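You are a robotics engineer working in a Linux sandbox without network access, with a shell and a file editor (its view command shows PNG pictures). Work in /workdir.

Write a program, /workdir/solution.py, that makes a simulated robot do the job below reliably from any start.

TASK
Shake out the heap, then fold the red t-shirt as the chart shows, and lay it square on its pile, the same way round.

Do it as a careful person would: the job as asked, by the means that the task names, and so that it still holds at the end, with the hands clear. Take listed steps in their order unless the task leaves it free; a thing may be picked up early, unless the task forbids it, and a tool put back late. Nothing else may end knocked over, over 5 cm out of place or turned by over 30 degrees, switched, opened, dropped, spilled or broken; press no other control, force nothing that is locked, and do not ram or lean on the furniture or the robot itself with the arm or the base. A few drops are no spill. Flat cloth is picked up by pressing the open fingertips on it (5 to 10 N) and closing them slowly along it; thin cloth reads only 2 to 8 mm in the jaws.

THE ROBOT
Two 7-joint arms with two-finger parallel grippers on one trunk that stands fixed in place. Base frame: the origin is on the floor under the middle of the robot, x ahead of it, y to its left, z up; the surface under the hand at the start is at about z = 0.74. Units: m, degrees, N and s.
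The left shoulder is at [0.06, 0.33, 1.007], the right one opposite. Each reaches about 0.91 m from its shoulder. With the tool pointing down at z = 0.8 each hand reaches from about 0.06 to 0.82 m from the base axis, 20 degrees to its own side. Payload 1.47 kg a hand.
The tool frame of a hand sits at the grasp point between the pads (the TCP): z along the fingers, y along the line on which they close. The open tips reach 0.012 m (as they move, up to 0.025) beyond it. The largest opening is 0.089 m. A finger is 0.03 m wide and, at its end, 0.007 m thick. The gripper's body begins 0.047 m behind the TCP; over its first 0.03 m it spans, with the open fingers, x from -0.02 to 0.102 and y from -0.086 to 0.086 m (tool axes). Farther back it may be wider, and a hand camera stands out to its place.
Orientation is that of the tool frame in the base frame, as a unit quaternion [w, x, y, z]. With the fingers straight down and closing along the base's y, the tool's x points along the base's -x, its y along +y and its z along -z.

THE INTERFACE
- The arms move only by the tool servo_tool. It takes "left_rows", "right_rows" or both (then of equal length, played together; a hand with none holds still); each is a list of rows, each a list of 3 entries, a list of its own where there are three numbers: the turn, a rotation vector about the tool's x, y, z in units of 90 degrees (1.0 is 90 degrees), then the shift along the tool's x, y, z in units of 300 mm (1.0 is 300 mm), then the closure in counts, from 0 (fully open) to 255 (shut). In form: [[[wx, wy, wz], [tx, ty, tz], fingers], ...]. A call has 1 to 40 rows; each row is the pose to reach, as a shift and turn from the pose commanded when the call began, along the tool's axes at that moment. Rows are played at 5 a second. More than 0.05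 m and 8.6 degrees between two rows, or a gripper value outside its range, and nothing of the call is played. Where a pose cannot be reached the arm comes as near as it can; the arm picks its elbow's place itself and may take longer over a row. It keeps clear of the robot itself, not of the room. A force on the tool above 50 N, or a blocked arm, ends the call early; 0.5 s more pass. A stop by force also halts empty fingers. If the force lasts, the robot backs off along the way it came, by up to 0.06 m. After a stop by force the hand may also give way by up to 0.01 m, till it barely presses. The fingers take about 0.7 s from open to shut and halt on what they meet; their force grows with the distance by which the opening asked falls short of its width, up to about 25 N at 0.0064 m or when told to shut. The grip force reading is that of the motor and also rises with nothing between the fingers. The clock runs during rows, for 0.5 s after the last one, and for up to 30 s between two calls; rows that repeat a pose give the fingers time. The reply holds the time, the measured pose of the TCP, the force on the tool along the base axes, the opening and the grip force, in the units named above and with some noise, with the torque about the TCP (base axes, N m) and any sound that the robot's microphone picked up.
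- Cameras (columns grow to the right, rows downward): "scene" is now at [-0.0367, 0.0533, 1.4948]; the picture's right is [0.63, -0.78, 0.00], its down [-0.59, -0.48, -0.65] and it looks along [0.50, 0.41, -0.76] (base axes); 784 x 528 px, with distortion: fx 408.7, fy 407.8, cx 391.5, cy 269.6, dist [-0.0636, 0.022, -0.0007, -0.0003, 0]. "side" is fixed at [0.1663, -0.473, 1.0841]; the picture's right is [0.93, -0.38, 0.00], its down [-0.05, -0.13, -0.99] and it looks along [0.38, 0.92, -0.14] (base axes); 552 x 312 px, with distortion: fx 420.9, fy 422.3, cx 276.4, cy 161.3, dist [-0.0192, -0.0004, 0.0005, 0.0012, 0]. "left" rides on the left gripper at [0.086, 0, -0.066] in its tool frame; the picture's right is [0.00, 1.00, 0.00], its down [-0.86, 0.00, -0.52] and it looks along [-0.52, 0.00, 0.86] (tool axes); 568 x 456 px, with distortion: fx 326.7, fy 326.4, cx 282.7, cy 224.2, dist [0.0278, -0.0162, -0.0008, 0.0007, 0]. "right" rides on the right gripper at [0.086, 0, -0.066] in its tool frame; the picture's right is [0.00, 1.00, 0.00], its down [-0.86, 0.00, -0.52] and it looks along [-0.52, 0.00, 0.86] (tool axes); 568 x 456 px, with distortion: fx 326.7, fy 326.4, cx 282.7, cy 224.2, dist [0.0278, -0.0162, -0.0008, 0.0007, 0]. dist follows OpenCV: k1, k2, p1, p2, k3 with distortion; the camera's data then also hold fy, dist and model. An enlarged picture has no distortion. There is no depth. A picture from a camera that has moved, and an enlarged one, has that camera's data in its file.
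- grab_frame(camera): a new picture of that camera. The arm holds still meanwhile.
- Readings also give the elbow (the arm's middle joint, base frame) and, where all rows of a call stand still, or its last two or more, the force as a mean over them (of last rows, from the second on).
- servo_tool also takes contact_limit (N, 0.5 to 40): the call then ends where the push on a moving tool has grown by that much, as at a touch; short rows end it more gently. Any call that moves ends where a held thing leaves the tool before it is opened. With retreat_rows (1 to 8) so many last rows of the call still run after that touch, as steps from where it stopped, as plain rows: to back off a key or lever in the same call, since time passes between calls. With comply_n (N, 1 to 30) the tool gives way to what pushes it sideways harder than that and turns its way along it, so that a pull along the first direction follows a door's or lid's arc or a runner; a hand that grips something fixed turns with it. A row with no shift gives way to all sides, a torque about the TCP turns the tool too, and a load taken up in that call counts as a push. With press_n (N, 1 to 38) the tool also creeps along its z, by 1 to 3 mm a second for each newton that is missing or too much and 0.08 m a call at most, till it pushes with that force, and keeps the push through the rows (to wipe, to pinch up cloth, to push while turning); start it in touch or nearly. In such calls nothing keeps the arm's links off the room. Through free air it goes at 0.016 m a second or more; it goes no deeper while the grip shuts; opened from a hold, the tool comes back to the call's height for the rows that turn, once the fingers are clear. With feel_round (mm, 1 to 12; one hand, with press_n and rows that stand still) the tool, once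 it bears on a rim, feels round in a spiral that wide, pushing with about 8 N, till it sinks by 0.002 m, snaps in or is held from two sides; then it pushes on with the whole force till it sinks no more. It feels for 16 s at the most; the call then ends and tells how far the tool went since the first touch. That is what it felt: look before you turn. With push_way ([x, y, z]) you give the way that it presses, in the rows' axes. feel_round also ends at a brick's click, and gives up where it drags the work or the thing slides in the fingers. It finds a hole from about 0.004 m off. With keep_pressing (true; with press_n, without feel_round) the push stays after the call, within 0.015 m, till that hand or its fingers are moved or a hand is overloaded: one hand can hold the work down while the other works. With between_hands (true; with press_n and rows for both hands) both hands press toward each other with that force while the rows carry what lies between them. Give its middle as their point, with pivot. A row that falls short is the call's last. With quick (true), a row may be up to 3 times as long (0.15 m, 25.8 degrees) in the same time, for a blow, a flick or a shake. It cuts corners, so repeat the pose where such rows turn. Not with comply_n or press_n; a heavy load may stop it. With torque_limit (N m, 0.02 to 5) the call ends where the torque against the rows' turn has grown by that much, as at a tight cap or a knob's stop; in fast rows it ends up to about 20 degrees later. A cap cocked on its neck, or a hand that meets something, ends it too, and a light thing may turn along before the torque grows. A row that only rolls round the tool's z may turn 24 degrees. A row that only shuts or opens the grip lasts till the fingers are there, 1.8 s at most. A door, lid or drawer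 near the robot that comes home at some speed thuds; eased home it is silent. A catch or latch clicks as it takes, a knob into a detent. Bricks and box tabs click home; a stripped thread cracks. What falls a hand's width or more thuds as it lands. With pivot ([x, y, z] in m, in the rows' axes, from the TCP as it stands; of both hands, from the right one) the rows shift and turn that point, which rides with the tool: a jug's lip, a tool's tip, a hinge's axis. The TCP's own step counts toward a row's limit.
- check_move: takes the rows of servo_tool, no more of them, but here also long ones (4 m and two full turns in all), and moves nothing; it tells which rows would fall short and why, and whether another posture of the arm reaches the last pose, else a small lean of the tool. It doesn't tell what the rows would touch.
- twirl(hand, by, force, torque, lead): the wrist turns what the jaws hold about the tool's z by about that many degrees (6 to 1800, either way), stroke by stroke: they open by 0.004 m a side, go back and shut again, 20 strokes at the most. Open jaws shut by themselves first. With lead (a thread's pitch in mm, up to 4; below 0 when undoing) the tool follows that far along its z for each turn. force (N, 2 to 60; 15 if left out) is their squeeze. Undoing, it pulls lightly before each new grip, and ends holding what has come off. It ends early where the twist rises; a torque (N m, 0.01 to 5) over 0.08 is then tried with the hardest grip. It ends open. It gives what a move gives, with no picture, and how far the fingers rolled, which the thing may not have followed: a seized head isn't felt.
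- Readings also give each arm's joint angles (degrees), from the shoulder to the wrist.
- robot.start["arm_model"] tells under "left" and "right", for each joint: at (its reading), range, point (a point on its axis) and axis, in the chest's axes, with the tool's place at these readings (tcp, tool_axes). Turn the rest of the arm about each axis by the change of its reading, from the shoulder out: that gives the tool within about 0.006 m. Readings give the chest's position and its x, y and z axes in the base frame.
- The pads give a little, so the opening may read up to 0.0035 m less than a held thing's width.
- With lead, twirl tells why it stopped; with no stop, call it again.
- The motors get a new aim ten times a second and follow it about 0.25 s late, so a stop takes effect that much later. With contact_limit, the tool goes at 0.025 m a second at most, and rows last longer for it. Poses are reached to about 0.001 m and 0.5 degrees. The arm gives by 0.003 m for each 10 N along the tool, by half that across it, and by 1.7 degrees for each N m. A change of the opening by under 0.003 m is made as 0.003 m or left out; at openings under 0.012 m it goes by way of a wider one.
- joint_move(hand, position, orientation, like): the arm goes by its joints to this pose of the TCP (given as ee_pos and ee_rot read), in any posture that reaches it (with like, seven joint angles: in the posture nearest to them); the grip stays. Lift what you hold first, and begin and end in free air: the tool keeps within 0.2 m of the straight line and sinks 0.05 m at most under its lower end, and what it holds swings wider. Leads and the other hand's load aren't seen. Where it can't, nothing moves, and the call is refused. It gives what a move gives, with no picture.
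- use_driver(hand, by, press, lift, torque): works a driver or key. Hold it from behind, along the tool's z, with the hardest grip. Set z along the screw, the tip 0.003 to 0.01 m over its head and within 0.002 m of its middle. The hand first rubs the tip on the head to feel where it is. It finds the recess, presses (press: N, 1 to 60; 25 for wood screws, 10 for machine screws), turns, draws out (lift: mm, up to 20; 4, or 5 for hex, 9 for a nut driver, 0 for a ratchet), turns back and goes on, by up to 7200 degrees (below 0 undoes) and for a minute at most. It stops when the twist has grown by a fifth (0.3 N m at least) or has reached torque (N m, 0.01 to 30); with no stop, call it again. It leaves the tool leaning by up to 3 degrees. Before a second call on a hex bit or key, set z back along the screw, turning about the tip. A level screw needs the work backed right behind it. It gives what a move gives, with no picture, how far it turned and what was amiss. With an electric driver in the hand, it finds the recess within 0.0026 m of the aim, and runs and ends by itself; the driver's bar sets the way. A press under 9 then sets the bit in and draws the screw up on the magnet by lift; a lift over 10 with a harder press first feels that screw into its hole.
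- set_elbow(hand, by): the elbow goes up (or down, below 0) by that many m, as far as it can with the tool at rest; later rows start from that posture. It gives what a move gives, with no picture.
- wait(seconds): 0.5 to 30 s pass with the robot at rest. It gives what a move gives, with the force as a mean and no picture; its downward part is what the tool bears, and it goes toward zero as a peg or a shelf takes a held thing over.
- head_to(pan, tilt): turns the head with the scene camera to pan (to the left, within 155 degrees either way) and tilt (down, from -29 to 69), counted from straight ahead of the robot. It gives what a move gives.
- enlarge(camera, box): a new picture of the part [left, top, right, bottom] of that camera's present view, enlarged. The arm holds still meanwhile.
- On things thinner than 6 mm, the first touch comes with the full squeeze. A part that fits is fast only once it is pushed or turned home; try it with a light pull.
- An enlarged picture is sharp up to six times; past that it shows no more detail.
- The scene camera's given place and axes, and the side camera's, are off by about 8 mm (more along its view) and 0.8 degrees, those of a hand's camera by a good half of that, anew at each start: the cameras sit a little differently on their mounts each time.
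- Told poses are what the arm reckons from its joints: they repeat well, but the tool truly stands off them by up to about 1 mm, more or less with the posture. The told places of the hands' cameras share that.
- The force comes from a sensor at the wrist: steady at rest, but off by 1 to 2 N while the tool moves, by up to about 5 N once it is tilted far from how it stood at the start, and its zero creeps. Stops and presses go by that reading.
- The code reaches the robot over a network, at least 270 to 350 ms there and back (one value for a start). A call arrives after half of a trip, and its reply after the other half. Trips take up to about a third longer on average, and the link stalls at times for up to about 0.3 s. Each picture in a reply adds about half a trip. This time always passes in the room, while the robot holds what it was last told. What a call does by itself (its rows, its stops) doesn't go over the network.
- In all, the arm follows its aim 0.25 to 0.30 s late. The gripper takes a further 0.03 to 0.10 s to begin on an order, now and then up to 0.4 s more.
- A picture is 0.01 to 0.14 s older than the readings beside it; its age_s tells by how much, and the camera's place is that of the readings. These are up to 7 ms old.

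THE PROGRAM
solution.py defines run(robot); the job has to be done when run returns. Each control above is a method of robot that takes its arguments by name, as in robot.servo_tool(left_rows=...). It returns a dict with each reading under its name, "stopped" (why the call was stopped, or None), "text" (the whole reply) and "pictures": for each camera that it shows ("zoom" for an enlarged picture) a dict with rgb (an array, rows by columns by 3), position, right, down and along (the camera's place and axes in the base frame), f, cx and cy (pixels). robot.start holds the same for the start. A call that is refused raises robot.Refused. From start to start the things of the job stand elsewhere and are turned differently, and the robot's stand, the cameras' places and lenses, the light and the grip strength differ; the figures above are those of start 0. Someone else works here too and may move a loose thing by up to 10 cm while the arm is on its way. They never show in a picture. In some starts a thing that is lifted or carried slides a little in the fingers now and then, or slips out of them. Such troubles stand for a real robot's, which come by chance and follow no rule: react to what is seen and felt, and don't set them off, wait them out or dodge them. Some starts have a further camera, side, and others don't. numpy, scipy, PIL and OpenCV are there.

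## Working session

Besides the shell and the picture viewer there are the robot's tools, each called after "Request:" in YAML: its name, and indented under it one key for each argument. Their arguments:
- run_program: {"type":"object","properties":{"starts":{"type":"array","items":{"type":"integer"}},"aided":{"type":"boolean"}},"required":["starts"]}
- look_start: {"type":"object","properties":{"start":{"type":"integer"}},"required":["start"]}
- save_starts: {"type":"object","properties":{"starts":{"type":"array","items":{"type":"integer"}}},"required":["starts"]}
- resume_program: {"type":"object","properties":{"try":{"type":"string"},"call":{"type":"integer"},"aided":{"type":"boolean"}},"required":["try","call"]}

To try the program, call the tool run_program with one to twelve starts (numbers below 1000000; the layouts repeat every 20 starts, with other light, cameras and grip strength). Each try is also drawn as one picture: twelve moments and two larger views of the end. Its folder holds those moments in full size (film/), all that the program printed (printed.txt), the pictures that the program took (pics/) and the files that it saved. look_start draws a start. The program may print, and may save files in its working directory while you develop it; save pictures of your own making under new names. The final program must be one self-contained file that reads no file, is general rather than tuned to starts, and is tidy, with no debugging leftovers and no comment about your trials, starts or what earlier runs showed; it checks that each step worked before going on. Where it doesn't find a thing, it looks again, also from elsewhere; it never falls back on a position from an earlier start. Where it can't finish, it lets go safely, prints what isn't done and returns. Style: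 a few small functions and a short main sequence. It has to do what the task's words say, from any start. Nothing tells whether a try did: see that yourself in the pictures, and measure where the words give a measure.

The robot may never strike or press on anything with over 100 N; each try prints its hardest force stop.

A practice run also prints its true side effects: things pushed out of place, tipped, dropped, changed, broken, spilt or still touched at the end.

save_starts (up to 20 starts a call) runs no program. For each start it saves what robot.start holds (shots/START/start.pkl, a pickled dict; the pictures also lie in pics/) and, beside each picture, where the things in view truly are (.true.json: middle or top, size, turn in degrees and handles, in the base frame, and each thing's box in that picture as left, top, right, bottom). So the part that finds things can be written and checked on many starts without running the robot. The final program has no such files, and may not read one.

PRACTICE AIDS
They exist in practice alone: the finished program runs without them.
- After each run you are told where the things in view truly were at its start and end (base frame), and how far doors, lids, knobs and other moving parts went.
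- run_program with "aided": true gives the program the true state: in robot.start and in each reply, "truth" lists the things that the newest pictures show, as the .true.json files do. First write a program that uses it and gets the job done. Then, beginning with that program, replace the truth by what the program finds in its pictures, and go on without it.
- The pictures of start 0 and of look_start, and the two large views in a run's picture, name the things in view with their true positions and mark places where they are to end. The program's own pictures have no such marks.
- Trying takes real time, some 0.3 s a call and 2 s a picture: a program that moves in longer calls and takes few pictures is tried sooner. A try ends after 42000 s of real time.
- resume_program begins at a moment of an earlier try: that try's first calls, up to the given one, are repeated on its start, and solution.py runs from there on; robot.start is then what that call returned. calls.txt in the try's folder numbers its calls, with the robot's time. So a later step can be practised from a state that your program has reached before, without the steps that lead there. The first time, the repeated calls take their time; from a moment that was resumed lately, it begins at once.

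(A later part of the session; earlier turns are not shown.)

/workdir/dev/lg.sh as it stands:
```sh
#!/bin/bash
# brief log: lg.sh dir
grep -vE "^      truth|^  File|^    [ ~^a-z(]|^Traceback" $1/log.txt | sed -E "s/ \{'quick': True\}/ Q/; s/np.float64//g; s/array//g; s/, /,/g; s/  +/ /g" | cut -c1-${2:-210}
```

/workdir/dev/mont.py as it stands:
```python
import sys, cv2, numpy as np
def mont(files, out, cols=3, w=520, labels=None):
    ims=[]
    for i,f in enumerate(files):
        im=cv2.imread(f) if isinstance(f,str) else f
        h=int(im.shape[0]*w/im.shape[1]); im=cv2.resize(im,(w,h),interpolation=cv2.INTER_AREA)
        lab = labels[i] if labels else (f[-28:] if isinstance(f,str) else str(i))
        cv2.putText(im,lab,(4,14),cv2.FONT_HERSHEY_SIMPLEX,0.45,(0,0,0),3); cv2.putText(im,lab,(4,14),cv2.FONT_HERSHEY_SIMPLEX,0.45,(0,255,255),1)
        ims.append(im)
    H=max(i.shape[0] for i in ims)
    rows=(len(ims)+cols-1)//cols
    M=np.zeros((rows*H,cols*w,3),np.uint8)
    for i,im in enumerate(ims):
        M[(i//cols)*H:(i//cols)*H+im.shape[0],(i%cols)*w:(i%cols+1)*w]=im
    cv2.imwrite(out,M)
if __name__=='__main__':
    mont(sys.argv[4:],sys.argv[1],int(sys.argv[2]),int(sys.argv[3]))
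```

```bash
cd /workdir; ls -la /tmp/m/*; dev/lg.sh /tmp/m/0_200_0 160 | grep -v "^  t[0-9]" | tail -50; dev/lg.sh /tmp/m/1_201_0 160 | grep -v "^  t[0-9]" | tail -50
```

```text
-rw-r--r-- 1 agent agent  607 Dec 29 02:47 /tmp/m/log.txt

/tmp/m/0_0_0:
total 5864
drwxr-xr-x  2 agent agent   4096 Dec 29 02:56 .
drwxr-xr-x 11 agent agent   4096 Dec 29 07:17 ..
-rw-r--r--  1 agent agent 345263 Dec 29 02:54 002_left.png
-rw-r--r--  1 agent agent 378714 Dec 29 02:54 004_left.png
-rw-r--r--  1 agent agent 371561 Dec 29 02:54 006_left.png
-rw-r--r--  1 agent agent 340530 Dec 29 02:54 008_left.png
-rw-r--r--  1 agent agent 341001 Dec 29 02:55 019_left.png
-rw-r--r--  1 agent agent 556235 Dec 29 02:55 025_scene.png
-rw-r--r--  1 agent agent 344370 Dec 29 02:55 029_left.png
-rw-r--r--  1 agent agent 556755 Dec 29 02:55 035_scene.png
-rw-r--r--  1 agent agent 341122 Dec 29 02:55 039_left.png
-rw-r--r--  1 agent agent 229013 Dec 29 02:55 040_side.png
-rw-r--r--  1 agent agent 342622 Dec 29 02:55 047_left.png
-rw-r--r--  1 agent agent 344855 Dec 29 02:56 054_left.png
-rw-r--r--  1 agent agent 346219 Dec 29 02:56 061_left.png
-rw-r--r--  1 agent agent 342652 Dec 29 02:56 068_left.png
-rw-r--r--  1 agent agent 230987 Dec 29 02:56 069_side.png
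-rw-r--r--  1 agent agent  12276 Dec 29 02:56 log.txt
-rw-r--r--  1 agent agent  47144 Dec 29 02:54 state01.npy
-rw-r--r--  1 agent agent  47144 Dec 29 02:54 state02.npy
-rw-r--r--  1 agent agent  47144 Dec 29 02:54 state03.npy
-rw-r--r--  1 agent agent  47144 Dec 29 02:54 state04.npy
-rw-r--r--  1 agent agent  47144 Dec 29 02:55 state05.npy
-rw-r--r--  1 agent agent  47144 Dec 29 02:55 state06.npy
-rw-r--r--  1 agent agent  47144 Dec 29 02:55 state07.npy
-rw-r--r--  1 agent agent  47144 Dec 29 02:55 state08.npy
-rw-r--r--  1 agent agent  47144 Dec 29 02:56 state09.npy
-rw-r--r--  1 agent agent  47144 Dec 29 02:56 state10.npy
-rw-r--r--  1 agent agent  47144 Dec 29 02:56 state11.npy

/tmp/m/0_100_0:
total 688
drwxr-xr-x  2 agent agent   4096 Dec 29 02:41 .
drwxr-xr-x 11 agent agent   4096 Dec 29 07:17 ..
-rw-r--r--  1 agent agent 555774 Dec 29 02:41 007_scene.png
-rw-r--r--  1 agent agent  81264 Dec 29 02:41 all.png
-rw-r--r--  1 agent agent  47144 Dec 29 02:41 end.npy
-rw-r--r--  1 agent agent   5071 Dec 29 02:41 log.txt

/tmp/m/0_200_0:
total 7028
drwxr-xr-x  2 agent agent   4096 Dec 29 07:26 .
drwxr-xr-x 11 agent agent   4096 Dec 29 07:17 ..
-rw-r--r--  1 agent agent 346165 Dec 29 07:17 002_left.png
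-rw-r--r--  1 agent agent 374418 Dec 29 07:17 004_left.png
-rw-r--r--  1 agent agent 369769 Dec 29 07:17 006_left.png
-rw-r--r--  1 agent agent 344595 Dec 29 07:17 008_left.png
-rw-r--r--  1 agent agent 341543 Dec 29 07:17 020_left.png
-rw-r--r--  1 agent agent 342582 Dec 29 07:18 031_left.png
-rw-r--r--  1 agent agent 343726 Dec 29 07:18 043_left.png
-rw-r--r--  1 agent agent 344215 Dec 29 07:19 054_left.png
-rw-r--r--  1 agent agent 343005 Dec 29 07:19 066_left.png
-rw-r--r--  1 agent agent 341583 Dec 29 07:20 074_left.png
-rw-r--r--  1 agent agent 343095 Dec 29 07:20 086_left.png
-rw-r--r--  1 agent agent 343288 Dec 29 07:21 094_left.png
-rw-r--r--  1 agent agent 342819 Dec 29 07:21 106_left.png
-rw-r--r--  1 agent agent 342292 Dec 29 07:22 114_left.png
-rw-r--r--  1 agent agent 343295 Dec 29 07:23 125_left.png
-rw-r--r--  1 agent agent 342496 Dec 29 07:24 133_left.png
-rw-r--r--  1 agent agent 343791 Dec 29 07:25 145_left.png
-rw-r--r--  1 agent agent 343621 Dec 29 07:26 157_left.png
-rw-r--r--  1 agent agent  30710 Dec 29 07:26 log.txt
-rw-r--r--  1 agent agent  47144 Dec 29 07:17 state01.npy
-rw-r--r--  1 agent agent  47144 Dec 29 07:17 state02.npy
-rw-r--r--  1 agent agent  47144 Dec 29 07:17 state03.npy
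-rw-r--r--  1 agent agent  47144 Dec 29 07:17 state04.npy
-rw-r--r--  1 agent agent  47144 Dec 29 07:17 state05.npy
-rw-r--r--  1 agent agent  47144 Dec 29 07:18 state06.npy
-rw-r--r--  1 agent agent  47144 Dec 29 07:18 state07.npy
-rw-r--r--  1 agent agent  47144 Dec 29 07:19 state08.npy
-rw-r--r--  1 agent agent  47144 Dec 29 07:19 state09.npy
-rw-r--r--  1 agent agent  47144 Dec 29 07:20 state10.npy
-rw-r--r--  1 agent agent  47144 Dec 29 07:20 state11.npy
-rw-r--r--  1 agent agent  47144 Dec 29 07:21 state12.npy
-rw-r--r--  1 agent agent  47144 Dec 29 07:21 state13.npy
-rw-r--r--  1 agent agent  47144 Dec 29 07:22 state14.npy
-rw-r--r--  1 agent agent  47144 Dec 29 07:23 state15.npy
-rw-r--r--  1 agent agent  47144 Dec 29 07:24 state16.npy
-rw-r--r--  1 agent agent  47144 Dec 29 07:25 state17.npy
-rw-r--r--  1 agent agent  47144 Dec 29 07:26 state18.npy

/tmp/m/1_1_180:
total 3248
drwxr-xr-x  2 agent agent   4096 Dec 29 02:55 .
drwxr-xr-x 11 agent agent   4096 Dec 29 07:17 ..
-rw-r--r--  1 agent agent 346675 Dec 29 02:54 002_left.png
-rw-r--r--  1 agent agent 374993 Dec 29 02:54 004_left.png
-rw-r--r--  1 agent agent 364926 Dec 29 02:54 006_left.png
-rw-r--r--  1 agent agent 343006 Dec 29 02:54 008_left.png
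-rw-r--r--  1 agent agent 552267 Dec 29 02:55 014_scene.png
-rw-r--r--  1 agent agent 343479 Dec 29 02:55 018_left.png
-rw-r--r--  1 agent agent 227230 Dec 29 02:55 019_side.png
-rw-r--r--  1 agent agent 454351 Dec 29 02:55 all.png
-rw-r--r--  1 agent agent  47144 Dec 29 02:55 end.npy
-rw-r--r--  1 agent agent   3937 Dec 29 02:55 log.txt
-rw-r--r--  1 agent agent  47144 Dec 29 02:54 state01.npy
-rw-r--r--  1 agent agent  47144 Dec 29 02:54 state02.npy
-rw-r--r--  1 agent agent  47144 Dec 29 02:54 state03.npy
-rw-r--r--  1 agent agent  47144 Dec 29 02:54 state04.npy
-rw-r--r--  1 agent agent  47144 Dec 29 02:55 state05.npy

/tmp/m/1_201_0:
total 8204
drwxr-xr-x  2 agent agent   4096 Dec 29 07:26 .
drwxr-xr-x 11 agent agent   4096 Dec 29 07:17 ..
-rw-r--r--  1 agent agent 345081 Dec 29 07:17 002_left.png
-rw-r--r--  1 agent agent 369443 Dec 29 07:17 004_left.png
-rw-r--r--  1 agent agent 361923 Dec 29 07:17 006_left.png
-rw-r--r--  1 agent agent 343266 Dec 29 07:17 008_left.png
-rw-r--r--  1 agent agent 342647 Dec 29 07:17 016_left.png
-rw-r--r--  1 agent agent 344999 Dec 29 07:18 027_left.png
-rw-r--r--  1 agent agent 342413 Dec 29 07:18 035_left.png
-rw-r--r--  1 agent agent 344434 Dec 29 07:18 046_left.png
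-rw-r--r--  1 agent agent 347585 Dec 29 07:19 057_left.png
-rw-r--r--  1 agent agent 343902 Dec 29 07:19 065_left.png
-rw-r--r--  1 agent agent 344150 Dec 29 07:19 076_left.png
-rw-r--r--  1 agent agent 345133 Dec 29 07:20 087_left.png
-rw-r--r--  1 agent agent 345402 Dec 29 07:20 099_left.png
-rw-r--r--  1 agent agent 344988 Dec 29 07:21 107_left.png
-rw-r--r--  1 agent agent 345143 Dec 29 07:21 118_left.png
-rw-r--r--  1 agent agent 343886 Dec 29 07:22 126_left.png
-rw-r--r--  1 agent agent 344965 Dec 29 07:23 138_left.png
-rw-r--r--  1 agent agent 343796 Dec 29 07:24 146_left.png
-rw-r--r--  1 agent agent 343366 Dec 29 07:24 154_left.png
-rw-r--r--  1 agent agent 345387 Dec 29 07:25 165_left.png
-rw-r--r--  1 agent agent 344262 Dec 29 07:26 173_left.png
-rw-r--r--  1 agent agent  32042 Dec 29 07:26 log.txt
-rw-r--r--  1 agent agent  47144 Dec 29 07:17 state01.npy
-rw-r--r--  1 agent agent  47144 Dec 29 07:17 state02.npy
-rw-r--r--  1 agent agent  47144 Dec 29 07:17 state03.npy
-rw-r--r--  1 agent agent  47144 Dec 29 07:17 state04.npy
-rw-r--r--  1 agent agent  47144 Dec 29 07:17 state05.npy
-rw-r--r--  1 agent agent  47144 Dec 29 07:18 state06.npy
-rw-r--r--  1 agent agent  47144 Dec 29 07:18 state07.npy
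-rw-r--r--  1 agent agent  47144 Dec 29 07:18 state08.npy
-rw-r--r--  1 agent agent  47144 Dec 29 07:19 state09.npy
-rw-r--r--  1 agent agent  47144 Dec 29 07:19 state10.npy
-rw-r--r--  1 agent agent  47144 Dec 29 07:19 state11.npy
-rw-r--r--  1 agent agent  47144 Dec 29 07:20 state12.npy
-rw-r--r--  1 agent agent  47144 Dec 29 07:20 state13.npy
-rw-r--r--  1 agent agent  47144 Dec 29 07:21 state14.npy
-rw-r--r--  1 agent agent  47144 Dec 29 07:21 state15.npy
-rw-r--r--  1 agent agent  47144 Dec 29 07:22 state16.npy
-rw-r--r--  1 agent agent  47144 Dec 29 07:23 state17.npy
-rw-r--r--  1 agent agent  47144 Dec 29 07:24 state18.npy
-rw-r--r--  1 agent agent  47144 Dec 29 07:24 state19.npy
-rw-r--r--  1 agent agent  47144 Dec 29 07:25 state20.npy
-rw-r--r--  1 agent agent  47144 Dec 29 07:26 state21.npy

/tmp/m/4_201_0:
total 12028
drwxr-xr-x  2 agent agent    4096 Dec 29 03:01 .
drwxr-xr-x 11 agent agent    4096 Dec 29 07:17 ..
-rw-r--r--  1 agent agent  345330 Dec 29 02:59 002_left.png
-rw-r--r--  1 agent agent  372635 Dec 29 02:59 004_left.png
-rw-r--r--  1 agent agent  366578 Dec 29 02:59 006_left.png
-rw-r--r--  1 agent agent  339863 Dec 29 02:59 008_left.png
-rw-r--r--  1 agent agent  548049 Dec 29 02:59 015_scene.png
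-rw-r--r--  1 agent agent  233343 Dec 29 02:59 016_side.png
-rw-r--r--  1 agent agent  345756 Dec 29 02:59 020_left.png
-rw-r--r--  1 agent agent  547296 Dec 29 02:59 026_scene.png
-rw-r--r--  1 agent agent  231330 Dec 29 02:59 027_side.png
-rw-r--r--  1 agent agent  229594 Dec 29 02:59 029_side.png
-rw-r--r--  1 agent agent  340482 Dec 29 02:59 032_left.png
-rw-r--r--  1 agent agent  547699 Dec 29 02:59 039_scene.png
-rw-r--r--  1 agent agent  230110 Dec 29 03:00 041_side.png
-rw-r--r--  1 agent agent  343467 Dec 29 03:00 044_left.png
-rw-r--r--  1 agent agent  229116 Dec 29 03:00 045_side.png
-rw-r--r--  1 agent agent  231349 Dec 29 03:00 050_side.png
-rw-r--r--  1 agent agent  344583 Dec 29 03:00 053_left.png
-rw-r--r--  1 agent agent  231933 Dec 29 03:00 058_side.png
-rw-r--r--  1 agent agent  345303 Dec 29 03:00 061_left.png
-rw-r--r--  1 agent agent  231417 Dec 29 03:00 066_side.png
-rw-r--r--  1 agent agent  346758 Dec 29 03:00 069_left.png
-rw-r--r--  1 agent agent  232147 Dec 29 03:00 074_side.png
-rw-r--r--  1 agent agent  347077 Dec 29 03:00 077_left.png
-rw-r--r--  1 agent agent  230479 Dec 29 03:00 078_side.png
-rw-r--r--  1 agent agent  231376 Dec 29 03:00 083_side.png
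-rw-r--r--  1 agent agent  344410 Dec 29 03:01 086_left.png
-rw-r--r--  1 agent agent  231638 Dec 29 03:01 087_side.png
-rw-r--r--  1 agent agent  539021 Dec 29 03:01 092_scene.png
-rw-r--r--  1 agent agent  231572 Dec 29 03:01 093_side.png
-rw-r--r--  1 agent agent  349896 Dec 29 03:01 097_left.png
-rw-r--r--  1 agent agent  539937 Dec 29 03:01 098_scene.png
-rw-r--r--  1 agent agent  229608 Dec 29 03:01 099_side.png
-rw-r--r--  1 agent agent 1048105 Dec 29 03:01 all.png
-rw-r--r--  1 agent agent   47144 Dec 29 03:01 end.npy
-rw-r--r--  1 agent agent   16692 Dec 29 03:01 log.txt
-rw-r--r--  1 agent agent   47144 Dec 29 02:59 state01.npy
-rw-r--r--  1 agent agent   47144 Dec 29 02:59 state02.npy
-rw-r--r--  1 agent agent   47144 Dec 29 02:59 state03.npy
-rw-r--r--  1 agent agent   47144 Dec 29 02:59 state04.npy
-rw-r--r--  1 agent agent   47144 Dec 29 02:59 state05.npy
-rw-r--r--  1 agent agent   47144 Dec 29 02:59 state06.npy
-rw-r--r--  1 agent agent   47144 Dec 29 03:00 state07.npy
-rw-r--r--  1 agent agent   47144 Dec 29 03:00 state08.npy
-rw-r--r--  1 agent agent   47144 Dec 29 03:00 state09.npy
-rw-r--r--  1 agent agent   47144 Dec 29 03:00 state10.npy
-rw-r--r--  1 agent agent   47144 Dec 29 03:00 state11.npy
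-rw-r--r--  1 agent agent   47144 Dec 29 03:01 state12.npy
-rw-r--r--  1 agent agent   47144 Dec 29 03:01 state13.npy

/tmp/m/6_1_0:
total 5388
drwxr-xr-x  2 agent agent   4096 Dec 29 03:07 .
drwxr-xr-x 11 agent agent   4096 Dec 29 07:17 ..
-rw-r--r--  1 agent agent 346635 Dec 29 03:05 002_left.png
-rw-r--r--  1 agent agent 379650 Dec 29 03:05 004_left.png
-rw-r--r--  1 agent agent 368576 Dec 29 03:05 006_left.png
-rw-r--r--  1 agent agent 343865 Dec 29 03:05 008_left.png
-rw-r--r--  1 agent agent 553295 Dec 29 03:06 015_scene.png
-rw-r--r--  1 agent agent 229637 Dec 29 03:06 016_side.png
-rw-r--r--  1 agent agent 231820 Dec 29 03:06 018_side.png
-rw-r--r--  1 agent agent 344830 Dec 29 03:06 021_left.png
-rw-r--r--  1 agent agent 345167 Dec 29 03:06 023_left.png
-rw-r--r--  1 agent agent 551417 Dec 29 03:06 029_scene.png
-rw-r--r--  1 agent agent 226679 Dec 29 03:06 030_side.png
-rw-r--r--  1 agent agent 231886 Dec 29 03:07 032_side.png
-rw-r--r--  1 agent agent 346127 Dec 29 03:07 035_left.png
-rw-r--r--  1 agent agent 229571 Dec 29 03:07 036_side.png
-rw-r--r--  1 agent agent 345936 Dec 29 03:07 038_left.png
-rw-r--r--  1 agent agent   8120 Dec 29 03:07 log.txt
-rw-r--r--  1 agent agent  47144 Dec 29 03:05 state01.npy
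-rw-r--r--  1 agent agent  47144 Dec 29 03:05 state02.npy
-rw-r--r--  1 agent agent  47144 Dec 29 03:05 state03.npy
-rw-r--r--  1 agent agent  47144 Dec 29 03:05 state04.npy
-rw-r--r--  1 agent agent  47144 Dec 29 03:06 state05.npy
-rw-r--r--  1 agent agent  47144 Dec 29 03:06 state06.npy
-rw-r--r--  1 agent agent  47144 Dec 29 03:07 state07.npy
-rw-r--r--  1 agent agent  47144 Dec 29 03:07 state08.npy

/tmp/m/7_200_0:
total 3976
drwxr-xr-x  2 agent agent   4096 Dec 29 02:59 .
drwxr-xr-x 11 agent agent   4096 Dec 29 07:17 ..
-rw-r--r--  1 agent agent 348296 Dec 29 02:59 002_left.png
-rw-r--r--  1 agent agent 376413 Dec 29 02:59 004_left.png
-rw-r--r--  1 agent agent 368848 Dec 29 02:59 006_left.png
-rw-r--r--  1 agent agent 345557 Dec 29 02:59 008_left.png
-rw-r--r--  1 agent agent 546183 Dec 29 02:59 014_scene.png
-rw-r--r--  1 agent agent 230299 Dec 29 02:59 015_side.png
-rw-r--r--  1 agent agent 230127 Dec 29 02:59 017_side.png
-rw-r--r--  1 agent agent 347307 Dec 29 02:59 020_left.png
-rw-r--r--  1 agent agent 347249 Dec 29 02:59 026_left.png
-rw-r--r--  1 agent agent 547382 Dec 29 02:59 all.png
-rw-r--r--  1 agent agent  47144 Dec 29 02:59 end.npy
-rw-r--r--  1 agent agent   5954 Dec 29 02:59 log.txt
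-rw-r--r--  1 agent agent  47144 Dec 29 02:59 state01.npy
-rw-r--r--  1 agent agent  47144 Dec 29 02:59 state02.npy
-rw-r--r--  1 agent agent  47144 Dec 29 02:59 state03.npy
-rw-r--r--  1 agent agent  47144 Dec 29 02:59 state04.npy
-rw-r--r--  1 agent agent  47144 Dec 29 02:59 state05.npy
-rw-r--r--  1 agent agent  47144 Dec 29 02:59 state06.npy

/tmp/m/9_0_0:
total 4632
drwxr-xr-x  2 agent agent   4096 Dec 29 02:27 .
drwxr-xr-x 11 agent agent   4096 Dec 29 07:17 ..
-rw-r--r--  1 agent agent 341604 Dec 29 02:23 001_left.png
-rw-r--r--  1 agent agent 552741 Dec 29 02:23 005_scene.png
-rw-r--r--  1 agent agent 552674 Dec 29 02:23 007_scene.png
-rw-r--r--  1 agent agent 226395 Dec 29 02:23 008_side.png
-rw-r--r--  1 agent agent 335559 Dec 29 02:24 011_left.png
-rw-r--r--  1 agent agent 546772 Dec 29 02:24 012_scene.png
-rw-r--r--  1 agent agent 551910 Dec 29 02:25 016_scene.png
-rw-r--r--  1 agent agent 551662 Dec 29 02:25 018_scene.png
-rw-r--r--  1 agent agent 223411 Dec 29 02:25 019_side.png
-rw-r--r--  1 agent agent 335315 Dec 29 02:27 022_left.png
-rw-r--r--  1 agent agent 295496 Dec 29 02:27 all.png
-rw-r--r--  1 agent agent  47144 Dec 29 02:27 end.npy
-rw-r--r--  1 agent agent   4570 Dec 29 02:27 log.txt
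-rw-r--r--  1 agent agent  47144 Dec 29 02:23 state01.npy
-rw-r--r--  1 agent agent  47144 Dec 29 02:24 state02.npy
-rw-r--r--  1 agent agent  47144 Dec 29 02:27 state03.npy
PIC
 hem misfit 1.3 None
STEP trail11 {'left': (([0.56 ,0.364]),90)}
 t266.1 r355 n10 Q |l [0.56 0.383 0.758] e0 F[0.4,0.1,0.2] o0.0352 q[-12,22,6,121,-4,37,-3]
 t267.4 r359 n2 |l [0.56 0.383 0.744] e0 F[0.5,0.0,0.1] o0.0352 q[-11,24,5,121,-4,35,-3]
 t268.6 r362 n2 |l [0.56 0.383 0.741] e0 F[0.2,0.3,3.3] o0.0352 q[-11,25,5,121,-4,34,-3]
 t270.3 r368 n4 |l [0.56 0.4 0.74] e0 F[0.2,0.0,8.1] o0.012 q[-11,25,3,121,-3,34,-6]
 t277.8 r402 n33 Q |l [0.46 0.32 0.771] e1 F[0.3,-0.3,-0.7] o0.012 q[-13,6,14,143,-3,31,2]
 t280.2 r411 n8 |l [0.46 0.32 0.874] e1 F[-0.2,-1.1,-0.3] o0.0502 q[-7,-8,9,138,2,50,-1]
 t282.3 r418 n6 Q |l [0.43 0.46 1.255] e1 F[0.4,-0.1,0.2] o0.089 q[-12,-28,-9,101,4,83,-20] |r [ 0.4 -0.22 1.07] e0 F[0.1,-0.1,0.1] o0.089 q[24,-24,-5,121,-2,82
PIC
STEP shake_by_ends12 {'left': (([0.426,0.539]),-92),'right': (([0.466,0.285]),98)}
 t286.0 r428 n12 Q |l [0.425 0.52 0.758] e0 F[0.3,-0.1,-0.1] o0.0352 q[-22,9,-5,141,2,30,-31] |r [0.463 0.304 0.762] e0 F[-0.4,-0.6,-0.0] o0.0352 q[56,59,3,62,-
 t287.3 r432 n2 |l [0.425 0.52 0.744] e0 F[-0.2,-0.4,0.3] o0.0352 q[-23,12,-4,141,2,27,-31] |r [0.463 0.304 0.748] e0 F[0.1,0.1,0.4] o0.0352 q[56,60,2,62,-3,44,
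 t288.5 r436 n2 |l [0.425 0.52 0.741] e0 F[-0.1,0.5,2.8] o0.0352 q[-23,12,-4,141,2,27,-31] |r [0.463 0.304 0.746] e0 F[0.1,-0.7,4.4] o0.0352 q[56,60,2,62,-2,44,
 t290.2 r440 n4 |l [0.425 0.503 0.74 ] e0 F[-0.3,0.4,8.4] o0.008 q[-22,11,-3,143,1,26,-28] |r [0.454 0.315 0.746] e0 F[0.4,0.3,5.0] o0.016 q[58,62,1,59,-2,45,21
 t292.6 r448 n8 Q |l [0.44 0.493 1.199] e1 F[0.6,0.1,0.1] o0.008 q[-22,-5,-2,79,0,106,-46] |r [0.4 0.307 1.207] e1 F[0.5,0.0,0.2] o0.016 q[63,24,-1,59,1,59,44]
 t293.7 r452 n1 |l [0.447 0.526 1.201] e1 F[0.3,-0.3,-0.5] o0.008 q[-24,0,-3,74,0,107,-50] |r [0.393 0.274 1.208] e1 F[-0.1,-0.0,0.1] o0.016 q[62,22,-1,58,1,68,
 pull 0.259 0.2
 t294.8 r455 n1 |l [0.454 0.561 1.2 ] e0 F[-1.8,-6.2,-0.5] o0.008 q[-26,5,-4,67,0,108,-54] |r [0.386 0.239 1.206] e0 F[1.6,7.3,0.1] o0.016 q[61,21,-1,56,1,77,43
 pull 0.329 13.9
 t297.4 r461 n9 Q |l [0.449 0.534 1.2 ] e1 F[-0.2,0.4,-0.7] o0.008 q[-26,1,-2,73,0,107,-51] |r [0.392 0.266 1.206] e0 F[0.1,-0.4,0.0] o0.016 q[61,21,0,58,0,70,4
 t300.9 r468 n13 Q |l [0.597 0.636 0.771] e1 F[-0.2,0.2,0.0] o0.008 q[-30,40,1,90,-1,51,-52] |r [0.54 0.369 0.779] e1 F[-0.1,-0.1,-0.3] o0.016 q[56,68,0,55,0,19
 t303.3 r475 n8 |l [0.597 0.636 0.875] e0 F[0.4,-0.0,0.0] o0.0502 q[-30,32,0,84,0,64,-52] |r [0.528 0.351 0.885] e0 F[0.2,0.2,0.5] o0.0502 q[56,52,0,67,0,23,38]
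 t305.8 r479 n8 Q |l [0.43 0.46 1.255] e0 F[-0.1,-0.8,0.2] o0.089 q[-28,-27,1,101,12,84,-26] |r [ 0.4 -0.22 1.07] e0 F[0.2,-0.8,0.3] o0.089 q[28,-24,-8,121,-3,8
PIC
 hem misfit 1.3 None
STEP shake_by_ends13 {'left': (([0.503,0.552]),-32),'right': (([0.538,0.349]),74)}
 t309.7 r488 n13 Q |l [0.518 0.542 0.764] e0 F[0.3,0.5,0.0] o0.0352 q[-34,25,4,115,15,45,17] |r [0.543 0.367 0.77 ] e0 F[-0.1,-0.8,-0.3] o0.0352 q[48,70,12,55,7
 t311.0 r490 n2 |l [0.518 0.542 0.75 ] e0 F[0.2,0.0,-0.1] o0.0352 q[-34,27,5,116,15,43,17] |r [0.543 0.367 0.756] e0 F[0.3,-1.1,1.7] o0.0352 q[48,72,12,53,7,17,
 t312.2 r493 n2 |l [0.518 0.542 0.747] e0 F[-0.3,0.7,3.5] o0.0352 q[-34,27,5,116,14,43,17] |r [0.543 0.367 0.754] e0 F[0.5,0.0,6.1] o0.0352 q[48,72,12,53,7,17,-
 t313.9 r496 n4 |l [0.533 0.533 0.748] e0 F[-0.4,0.2,0.2] o0.006 q[-34,28,6,114,14,43,19] |r [0.539 0.37 0.754] e0 F[0.9,-0.3,4.1] o0.02 q[48,72,12,54,7,17,-9]
 t316.3 r502 n8 Q |l [0.437 0.48 1.202] e1 F[-0.3,-0.3,-0.1] o0.006 q[-32,3,3,69,11,116,11] |r [0.403 0.32 1.208] e1 F[-0.7,0.1,-0.2] o0.02 q[60,24,2,60,4,56,32
 t317.6 r504 n2 |l [0.444 0.514 1.201] e1 F[0.1,-0.1,-0.4] o0.006 q[-29,-2,4,75,0,106,10] |r [0.395 0.286 1.208] e1 F[0.3,0.2,-0.1] o0.02 q[61,23,0,58,0,66,35]
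 pull 0.234 0.3
 t318.7 r507 n1 |l [0.452 0.548 1.2 ] e0 F[-4.3,-20.1,0.5] o0.006 q[-30,3,1,70,0,107,7] |r [0.388 0.252 1.206] e0 F[4.2,19.5,0.7] o0.02 q[60,20,0,59,0,72,34]
 pull 0.304 40.5
 t321.3 r512 n9 Q |l [0.446 0.522 1.2 ] e0 F[0.4,-1.7,0.0] o0.006 q[-27,-1,1,75,0,106,10] |r [0.394 0.278 1.207] e1 F[0.8,1.0,-0.2] o0.02 q[61,22,0,58,0,67,34]
 t324.8 r519 n13 Q |l [0.594 0.623 0.771] e1 F[-0.7,-2.0,0.2] o0.006 q[-30,38,1,92,-1,50,8] |r [0.542 0.381 0.779] e1 F[0.4,1.9,0.1] o0.02 q[56,70,0,53,0,14,29]
 t327.2 r524 n8 |l [0.594 0.623 0.875] e0 F[-0.7,-0.3,0.1] o0.0502 q[-29,30,1,87,0,63,7] |r [0.53 0.362 0.882] e0 F[0.6,-0.2,-0.2] o0.0502 q[56,53,0,68,0,17,29]
SETBACK Traceback (most recent call last):
<run_path>.Setback: the shirt does not lie flat

 t329.7 r528 n8 Q |l [0.43 0.46 1.255] e0 F[0.1,0.2,-0.3] o0.089 q[-24,-27,-1,101,10,83,-25] |r [ 0.4 -0.22 1.071] e1 F[0.2,-0.2,-0.1] o0.089 q[29,-24,-8,121,-3
PIC
STEP trail0 {'left': (([0.588,0.362]),90)}
 t333.2 r534 n11 Q |l [0.588 0.381 0.758] e0 F[-0.5,0.3,0.0] o0.0352 q[-10,27,4,114,-3,39,-3]
 t334.5 r537 n2 |l [0.588 0.381 0.744] e0 F[0.2,0.1,-0.5] o0.0352 q[-9,28,4,114,-3,38,-3]
 t335.7 r539 n2 |l [0.588 0.381 0.741] e0 F[0.0,0.2,3.2] o0.0352 q[-9,29,3,114,-3,37,-4]
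 t337.4 r543 n4 |l [0.588 0.398 0.74 ] e0 F[0.0,0.3,7.6] o0.01 q[-10,29,2,114,-2,37,-6]
PIC
 hem misfit 1.3 None
STEP trail13 {'left': (([0.55 ,0.358]),86)}
 t302.7 r340 n10 Q |l [0.551 0.377 0.758] e0 F[0.1,0.1,0.4] o0.0352 q[-12,21,7,123,-4,36,-7]
 t303.9 r343 n2 |l [0.551 0.377 0.744] e0 F[-0.8,-0.4,-0.2] o0.0352 q[-11,23,6,123,-4,34,-7]
 t305.2 r346 n2 |l [0.551 0.377 0.741] e0 F[-0.4,0.0,2.8] o0.0352 q[-11,23,5,123,-4,34,-7]
 t306.9 r349 n4 |l [0.553 0.394 0.74 ] e0 F[0.1,-0.1,8.6] o0.008 q[-11,24,4,122,-3,34,-10]
 t314.3 r369 n33 Q |l [0.46 0.321 0.771] e1 F[-0.1,-0.2,-0.6] o0.008 q[-13,6,14,143,-3,31,2]
 t316.8 r376 n8 |l [0.46 0.32 0.874] e1 F[0.1,-0.4,0.5] o0.0502 q[-7,-8,9,138,2,50,-1]
SETBACK Traceback (most recent call last):
<run_path>.Setback: the shirt does not lie flat

 t318.8 r380 n6 Q |l [0.43 0.46 1.255] e0 F[0.1,0.2,-0.5] o0.089 q[-12,-28,-9,101,4,83,-20] |r [ 0.4 -0.22 1.07] e0 F[0.3,-0.4,0.3] o0.089 q[29,-24,-8,121,-3,83
PIC
STEP trail0 {'left': (([0.474,0.281]),92)}
 t322.4 r388 n11 Q |l [0.473 0.3 0.758] e0 F[0.0,-0.1,0.4] o0.0352 q[-2,10,6,140,-2,30,8]
 t323.6 r391 n2 |l [0.473 0.3 0.744] e0 F[1.2,0.8,-0.1] o0.0352 q[-1,12,5,141,-2,28,8]
 t324.9 r394 n2 |l [0.473 0.3 0.741] e0 F[0.1,0.1,2.9] o0.0352 q[0,12,4,141,-2,27,8]
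 t326.5 r398 n4 |l [0.473 0.317 0.74 ] e0 F[0.5,-0.1,8.2] o0.016 q[-1,12,3,141,-1,27,5]
 t334.2 r417 n34 Q |l [0.46 0.321 0.771] e1 F[0.0,-0.1,0.0] o0.016 q[-13,6,14,143,-3,31,2]
 t336.7 r423 n8 |l [0.46 0.32 0.874] e1 F[-0.1,0.5,-0.3] o0.0502 q[-7,-8,9,138,2,50,-1]
 t338.7 r427 n6 Q |l [0.43 0.46 1.255] e0 F[-0.6,-0.1,0.4] o0.089 q[-12,-28,-9,101,4,83,-20] |r [ 0.4 -0.22 1.07] e0 F[-0.2,0.5,-0.2] o0.089 q[29,-24,-8,121,-3,
PIC
STEP shake_by_ends1 {'left': (([0.448,0.553]),-112),'right': (([0.458,0.299]),81)}
 t342.4 r436 n12 Q |l [0.441 0.536 0.758] e0 F[-0.3,-0.5,0.3] o0.0352 q[-21,12,-7,136,3,31,-52] |r [0.461 0.317 0.763] e0 F[0.3,-0.5,-0.3] o0.0352 q[57,60,2,61,
 t343.7 r439 n2 |l [0.441 0.536 0.744] e0 F[-0.0,-0.1,0.2] o0.0352 q[-22,14,-6,137,3,29,-52] |r [0.461 0.317 0.749] e0 F[-0.6,-0.2,-0.3] o0.0352 q[57,61,2,61,-2
 t344.9 r443 n2 |l [0.441 0.536 0.742] e0 F[0.1,0.2,3.3] o0.0352 q[-23,15,-5,137,3,28,-52] |r [0.461 0.317 0.746] e0 F[-0.3,0.4,4.9] o0.0352 q[57,61,1,61,-2,42,
 t346.6 r448 n4 |l [0.435 0.52 0.74 ] e0 F[0.3,0.1,7.1] o0.008 q[-23,13,-4,139,2,27,-50] |r [0.454 0.325 0.746] e0 F[0.1,-0.4,5.1] o0.016 q[59,62,1,59,-1,43,18]
 t349.1 r456 n8 Q |l [0.44 0.496 1.199] e1 F[-0.5,-0.1,0.1] o0.008 q[-22,-4,-1,78,0,106,-59] |r [0.4 0.304 1.207] e1 F[0.2,-0.6,0.5] o0.016 q[62,23,-1,60,0,59,3
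 t350.1 r460 n1 |l [0.448 0.53 1.201] e1 F[0.3,-2.3,0.1] o0.008 q[-24,0,-3,73,0,107,-63] |r [0.392 0.27 1.208] e1 F[0.3,1.5,-0.2] o0.016 q[62,21,-1,59,0,68,33]
 pull 0.266 3.7
 t352.8 r468 n9 Q |l [0.442 0.503 1.2 ] e0 F[-0.0,-0.6,-0.4] o0.008 q[-24,-3,-1,77,0,106,-60] |r [0.398 0.297 1.208] e0 F[-0.5,-0.1,-0.2] o0.016 q[62,22,0,61,0,
 t356.2 r477 n13 Q |l [0.59 0.605 0.771] e1 F[0.2,-0.3,-0.1] o0.008 q[-28,36,1,96,0,48,-63] |r [0.546 0.4 0.78 ] e1 F[0.8,0.6,-0.5] o0.016 q[56,76,0,47,0,10,28]
 t358.7 r485 n8 |l [0.59 0.605 0.875] e0 F[0.1,0.3,0.2] o0.0502 q[-28,28,0,91,0,61,-63] |r [0.533 0.378 0.882] e0 F[-0.3,0.0,-0.0] o0.0502 q[56,56,0,66,0,11,28]
 t361.2 r491 n8 Q |l [0.43 0.46 1.255] e0 F[0.2,0.3,-0.9] o0.089 q[-28,-27,1,101,12,84,-26] |r [ 0.4 -0.22 1.071] e1 F[0.1,0.3,0.5] o0.089 q[28,-24,-8,121,-3,83
PIC
 hem misfit 1.3 None
STEP trail2 {'left': (([0.538,0.376]),62)}
 t364.5 r500 n10 Q |l [0.547 0.392 0.758] e0 F[0.2,-0.1,-0.3] o0.0352 q[-12,21,4,124,-3,36,-34]
 t365.7 r503 n2 |l [0.547 0.392 0.744] e0 F[0.2,-0.3,0.3] o0.0352 q[-11,22,4,124,-3,34,-34]
 t367.0 r506 n2 |l [0.547 0.392 0.742] e0 F[-0.8,0.7,3.2] o0.0352 q[-11,23,3,124,-2,33,-34]
 t368.7 r511 n4 |l [0.555 0.408 0.74 ] e0 F[0.6,0.3,7.3] o0.01 q[-11,24,2,122,-2,34,-36]
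 t375.9 r529 n32 Q |l [0.46 0.321 0.771] e1 F[0.2,0.6,0.2] o0.01 q[-13,6,14,143,-3,31,2]
 t378.4 r535 n8 |l [0.46 0.32 0.874] e1 F[-0.1,-0.3,0.3] o0.0502 q[-7,-8,9,138,2,50,-1]
 t380.4 r540 n6 Q |l [0.43 0.46 1.255] e0 F[-0.0,-0.5,0.3] o0.089 q[-12,-28,-9,101,4,83,-20] |r [ 0.4 -0.22 1.07] e0 F[0.5,0.1,-0.5] o0.089 q[27,-24,-7,121,-3,8
PIC
STEP shake_by_ends3 {'left': (([0.432,0.541]),-112),'right': (([0.446,0.275]),77)}
 t384.1 r548 n12 Q |l [0.425 0.524 0.758] e0 F[-0.6,0.3,-0.2] o0.0352 q[-21,9,-7,141,2,30,-52] |r [0.45 0.293 0.762] e0 F[0.1,0.4,0.3] o0.0352 q[56,57,3,63,-3,4
 t385.4 r551 n2 |l [0.425 0.524 0.744] e0 F[-0.6,0.0,-0.4] o0.0352 q[-22,12,-6,141,3,28,-52] |r [0.45 0.293 0.748] e0 F[-0.2,0.1,0.4] o0.0352 q[57,59,2,63,-2,47
 t386.7 r554 n2 |l [0.425 0.524 0.741] e0 F[0.3,-0.3,2.8] o0.0352 q[-22,12,-6,141,2,27,-52] |r [0.45 0.293 0.746] e0 F[0.1,0.0,3.9] o0.0352 q[57,59,2,63,-2,47,3
```

```bash
cd /workdir; cat > dev/mv.py <<'E'
"""mv.py dir... : montage of the mock's left pictures"""
import sys,glob,cv2,numpy as np
sys.path.insert(0,'/workdir/dev')
from mont import mont
ims=[];labs=[]
n=int(sys.argv[1])
for d in sys.argv[2:]:
    fs=sorted(glob.glob(d+'/*_left.png'))[3:3+n]
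    ims+=[cv2.imread(f) for f in fs]+[np.zeros((456,568,3),np.uint8)]*(n-len(fs)); labs+=[f[-12:-9] for f in fs]+['']*(n-len(fs))
mont(ims,'/workdir/dev/m1.png',6,260,labs)
E
python3 dev/mv.py 12 /tmp/m/0_200_0 /tmp/m/1_201_0; for d in 0_200_0 1_201_0; do grep -E "^STEP|misfit|^place|SETBACK|turned" /tmp/m/$d/log.txt | sed -E "s/np.float64//g; s/array//g" | cut -c1-150 | head -22; done
```

```text
STEP shake_by_ends0 {'left': (([0.294, 0.675]), -61), 'right': (([0.504, 0.239]), 90)}
  hem misfit 1.3 None
STEP shake_by_ends1 {'left': (([0.345, 0.616]), -38), 'right': (([0.542, 0.275]), 117)}
  hem misfit 1.3 None
STEP shake_by_ends2 {'left': (([0.336, 0.65 ]), -28), 'right': (([0.538, 0.317]), 90)}
  hem misfit 1.3 None
STEP shake_by_ends3 {'left': (([0.404, 0.548]), -22), 'right': (([0.586, 0.279]), 109)}
  hem misfit 1.3 None
STEP shake_by_ends4 {'left': (([0.364, 0.632]), -20), 'right': (([0.57 , 0.327]), 112)}
  hem misfit 1.3 None
STEP trail5 {'left': (([0.614, 0.693]), -121)}
STEP shake_by_ends6 {'left': (([0.486, 0.587]), -94), 'right': (([0.464, 0.255]), 111)}
  hem misfit 1.3 None
STEP trail7 {'left': (([0.56 , 0.325]), 80)}
STEP shake_by_ends8 {'left': (([0.384, 0.596]), -93), 'right': (([0.47 , 0.296]), 101)}
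  hem misfit 1.3 None
STEP trail9 {'left': (([0.588, 0.66 ]), -70)}
STEP shake_by_ends10 {'left': (([0.416, 0.542]), -85), 'right': (([0.466, 0.268]), 101)}
  hem misfit 1.3 None
STEP trail11 {'left': (([0.56 , 0.364]), 90)}
STEP shake_by_ends12 {'left': (([0.426, 0.539]), -92), 'right': (([0.466, 0.285]), 98)}
  hem misfit 1.3 None
STEP trail0 {'left': (([0.512, 0.245]), 104)}
STEP shake_by_ends1 {'left': (([0.464, 0.692]), -108), 'right': (([0.458, 0.291]), 93)}
  hem misfit 1.3 None
STEP trail2 {'left': (([0.538, 0.3  ]), 106)}
STEP shake_by_ends3 {'left': (([0.392, 0.664]), -74), 'right': (([0.464, 0.298]), 101)}
  hem misfit 1.3 None
STEP shake_by_ends4 {'left': (([0.412, 0.544]), -9), 'right': (([0.518, 0.313]), 69)}
  hem misfit 1.3 None
STEP trail5 {'left': (([0.306, 0.428]), 26)}
STEP shake_by_ends6 {'left': (([0.412, 0.654]), -101), 'right': (([0.47 , 0.302]), 103)}
  hem misfit 1.3 None
STEP shake_by_ends7 {'left': (([0.479, 0.62 ]), 9), 'right': (([0.556, 0.315]), 115)}
  hem misfit 1.3 None
STEP shake_by_ends8 {'left': (([0.453, 0.554]), -11), 'right': (([0.556, 0.323]), 114)}
  hem misfit 1.3 None
STEP trail9 {'left': (([0.532, 0.367]), 61)}
STEP shake_by_ends10 {'left': (([0.378, 0.565]), -50), 'right': (([0.486, 0.301]), 122)}
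  hem misfit 1.3 None
STEP trail11 {'left': (([0.546, 0.366]), 89)}
STEP shake_by_ends12 {'left': (([0.466, 0.561]), -112), 'right': (([0.468, 0.28 ]), 93)}
  hem misfit 1.3 None
STEP trail13 {'left': (([0.55 , 0.358]), 86)}
```

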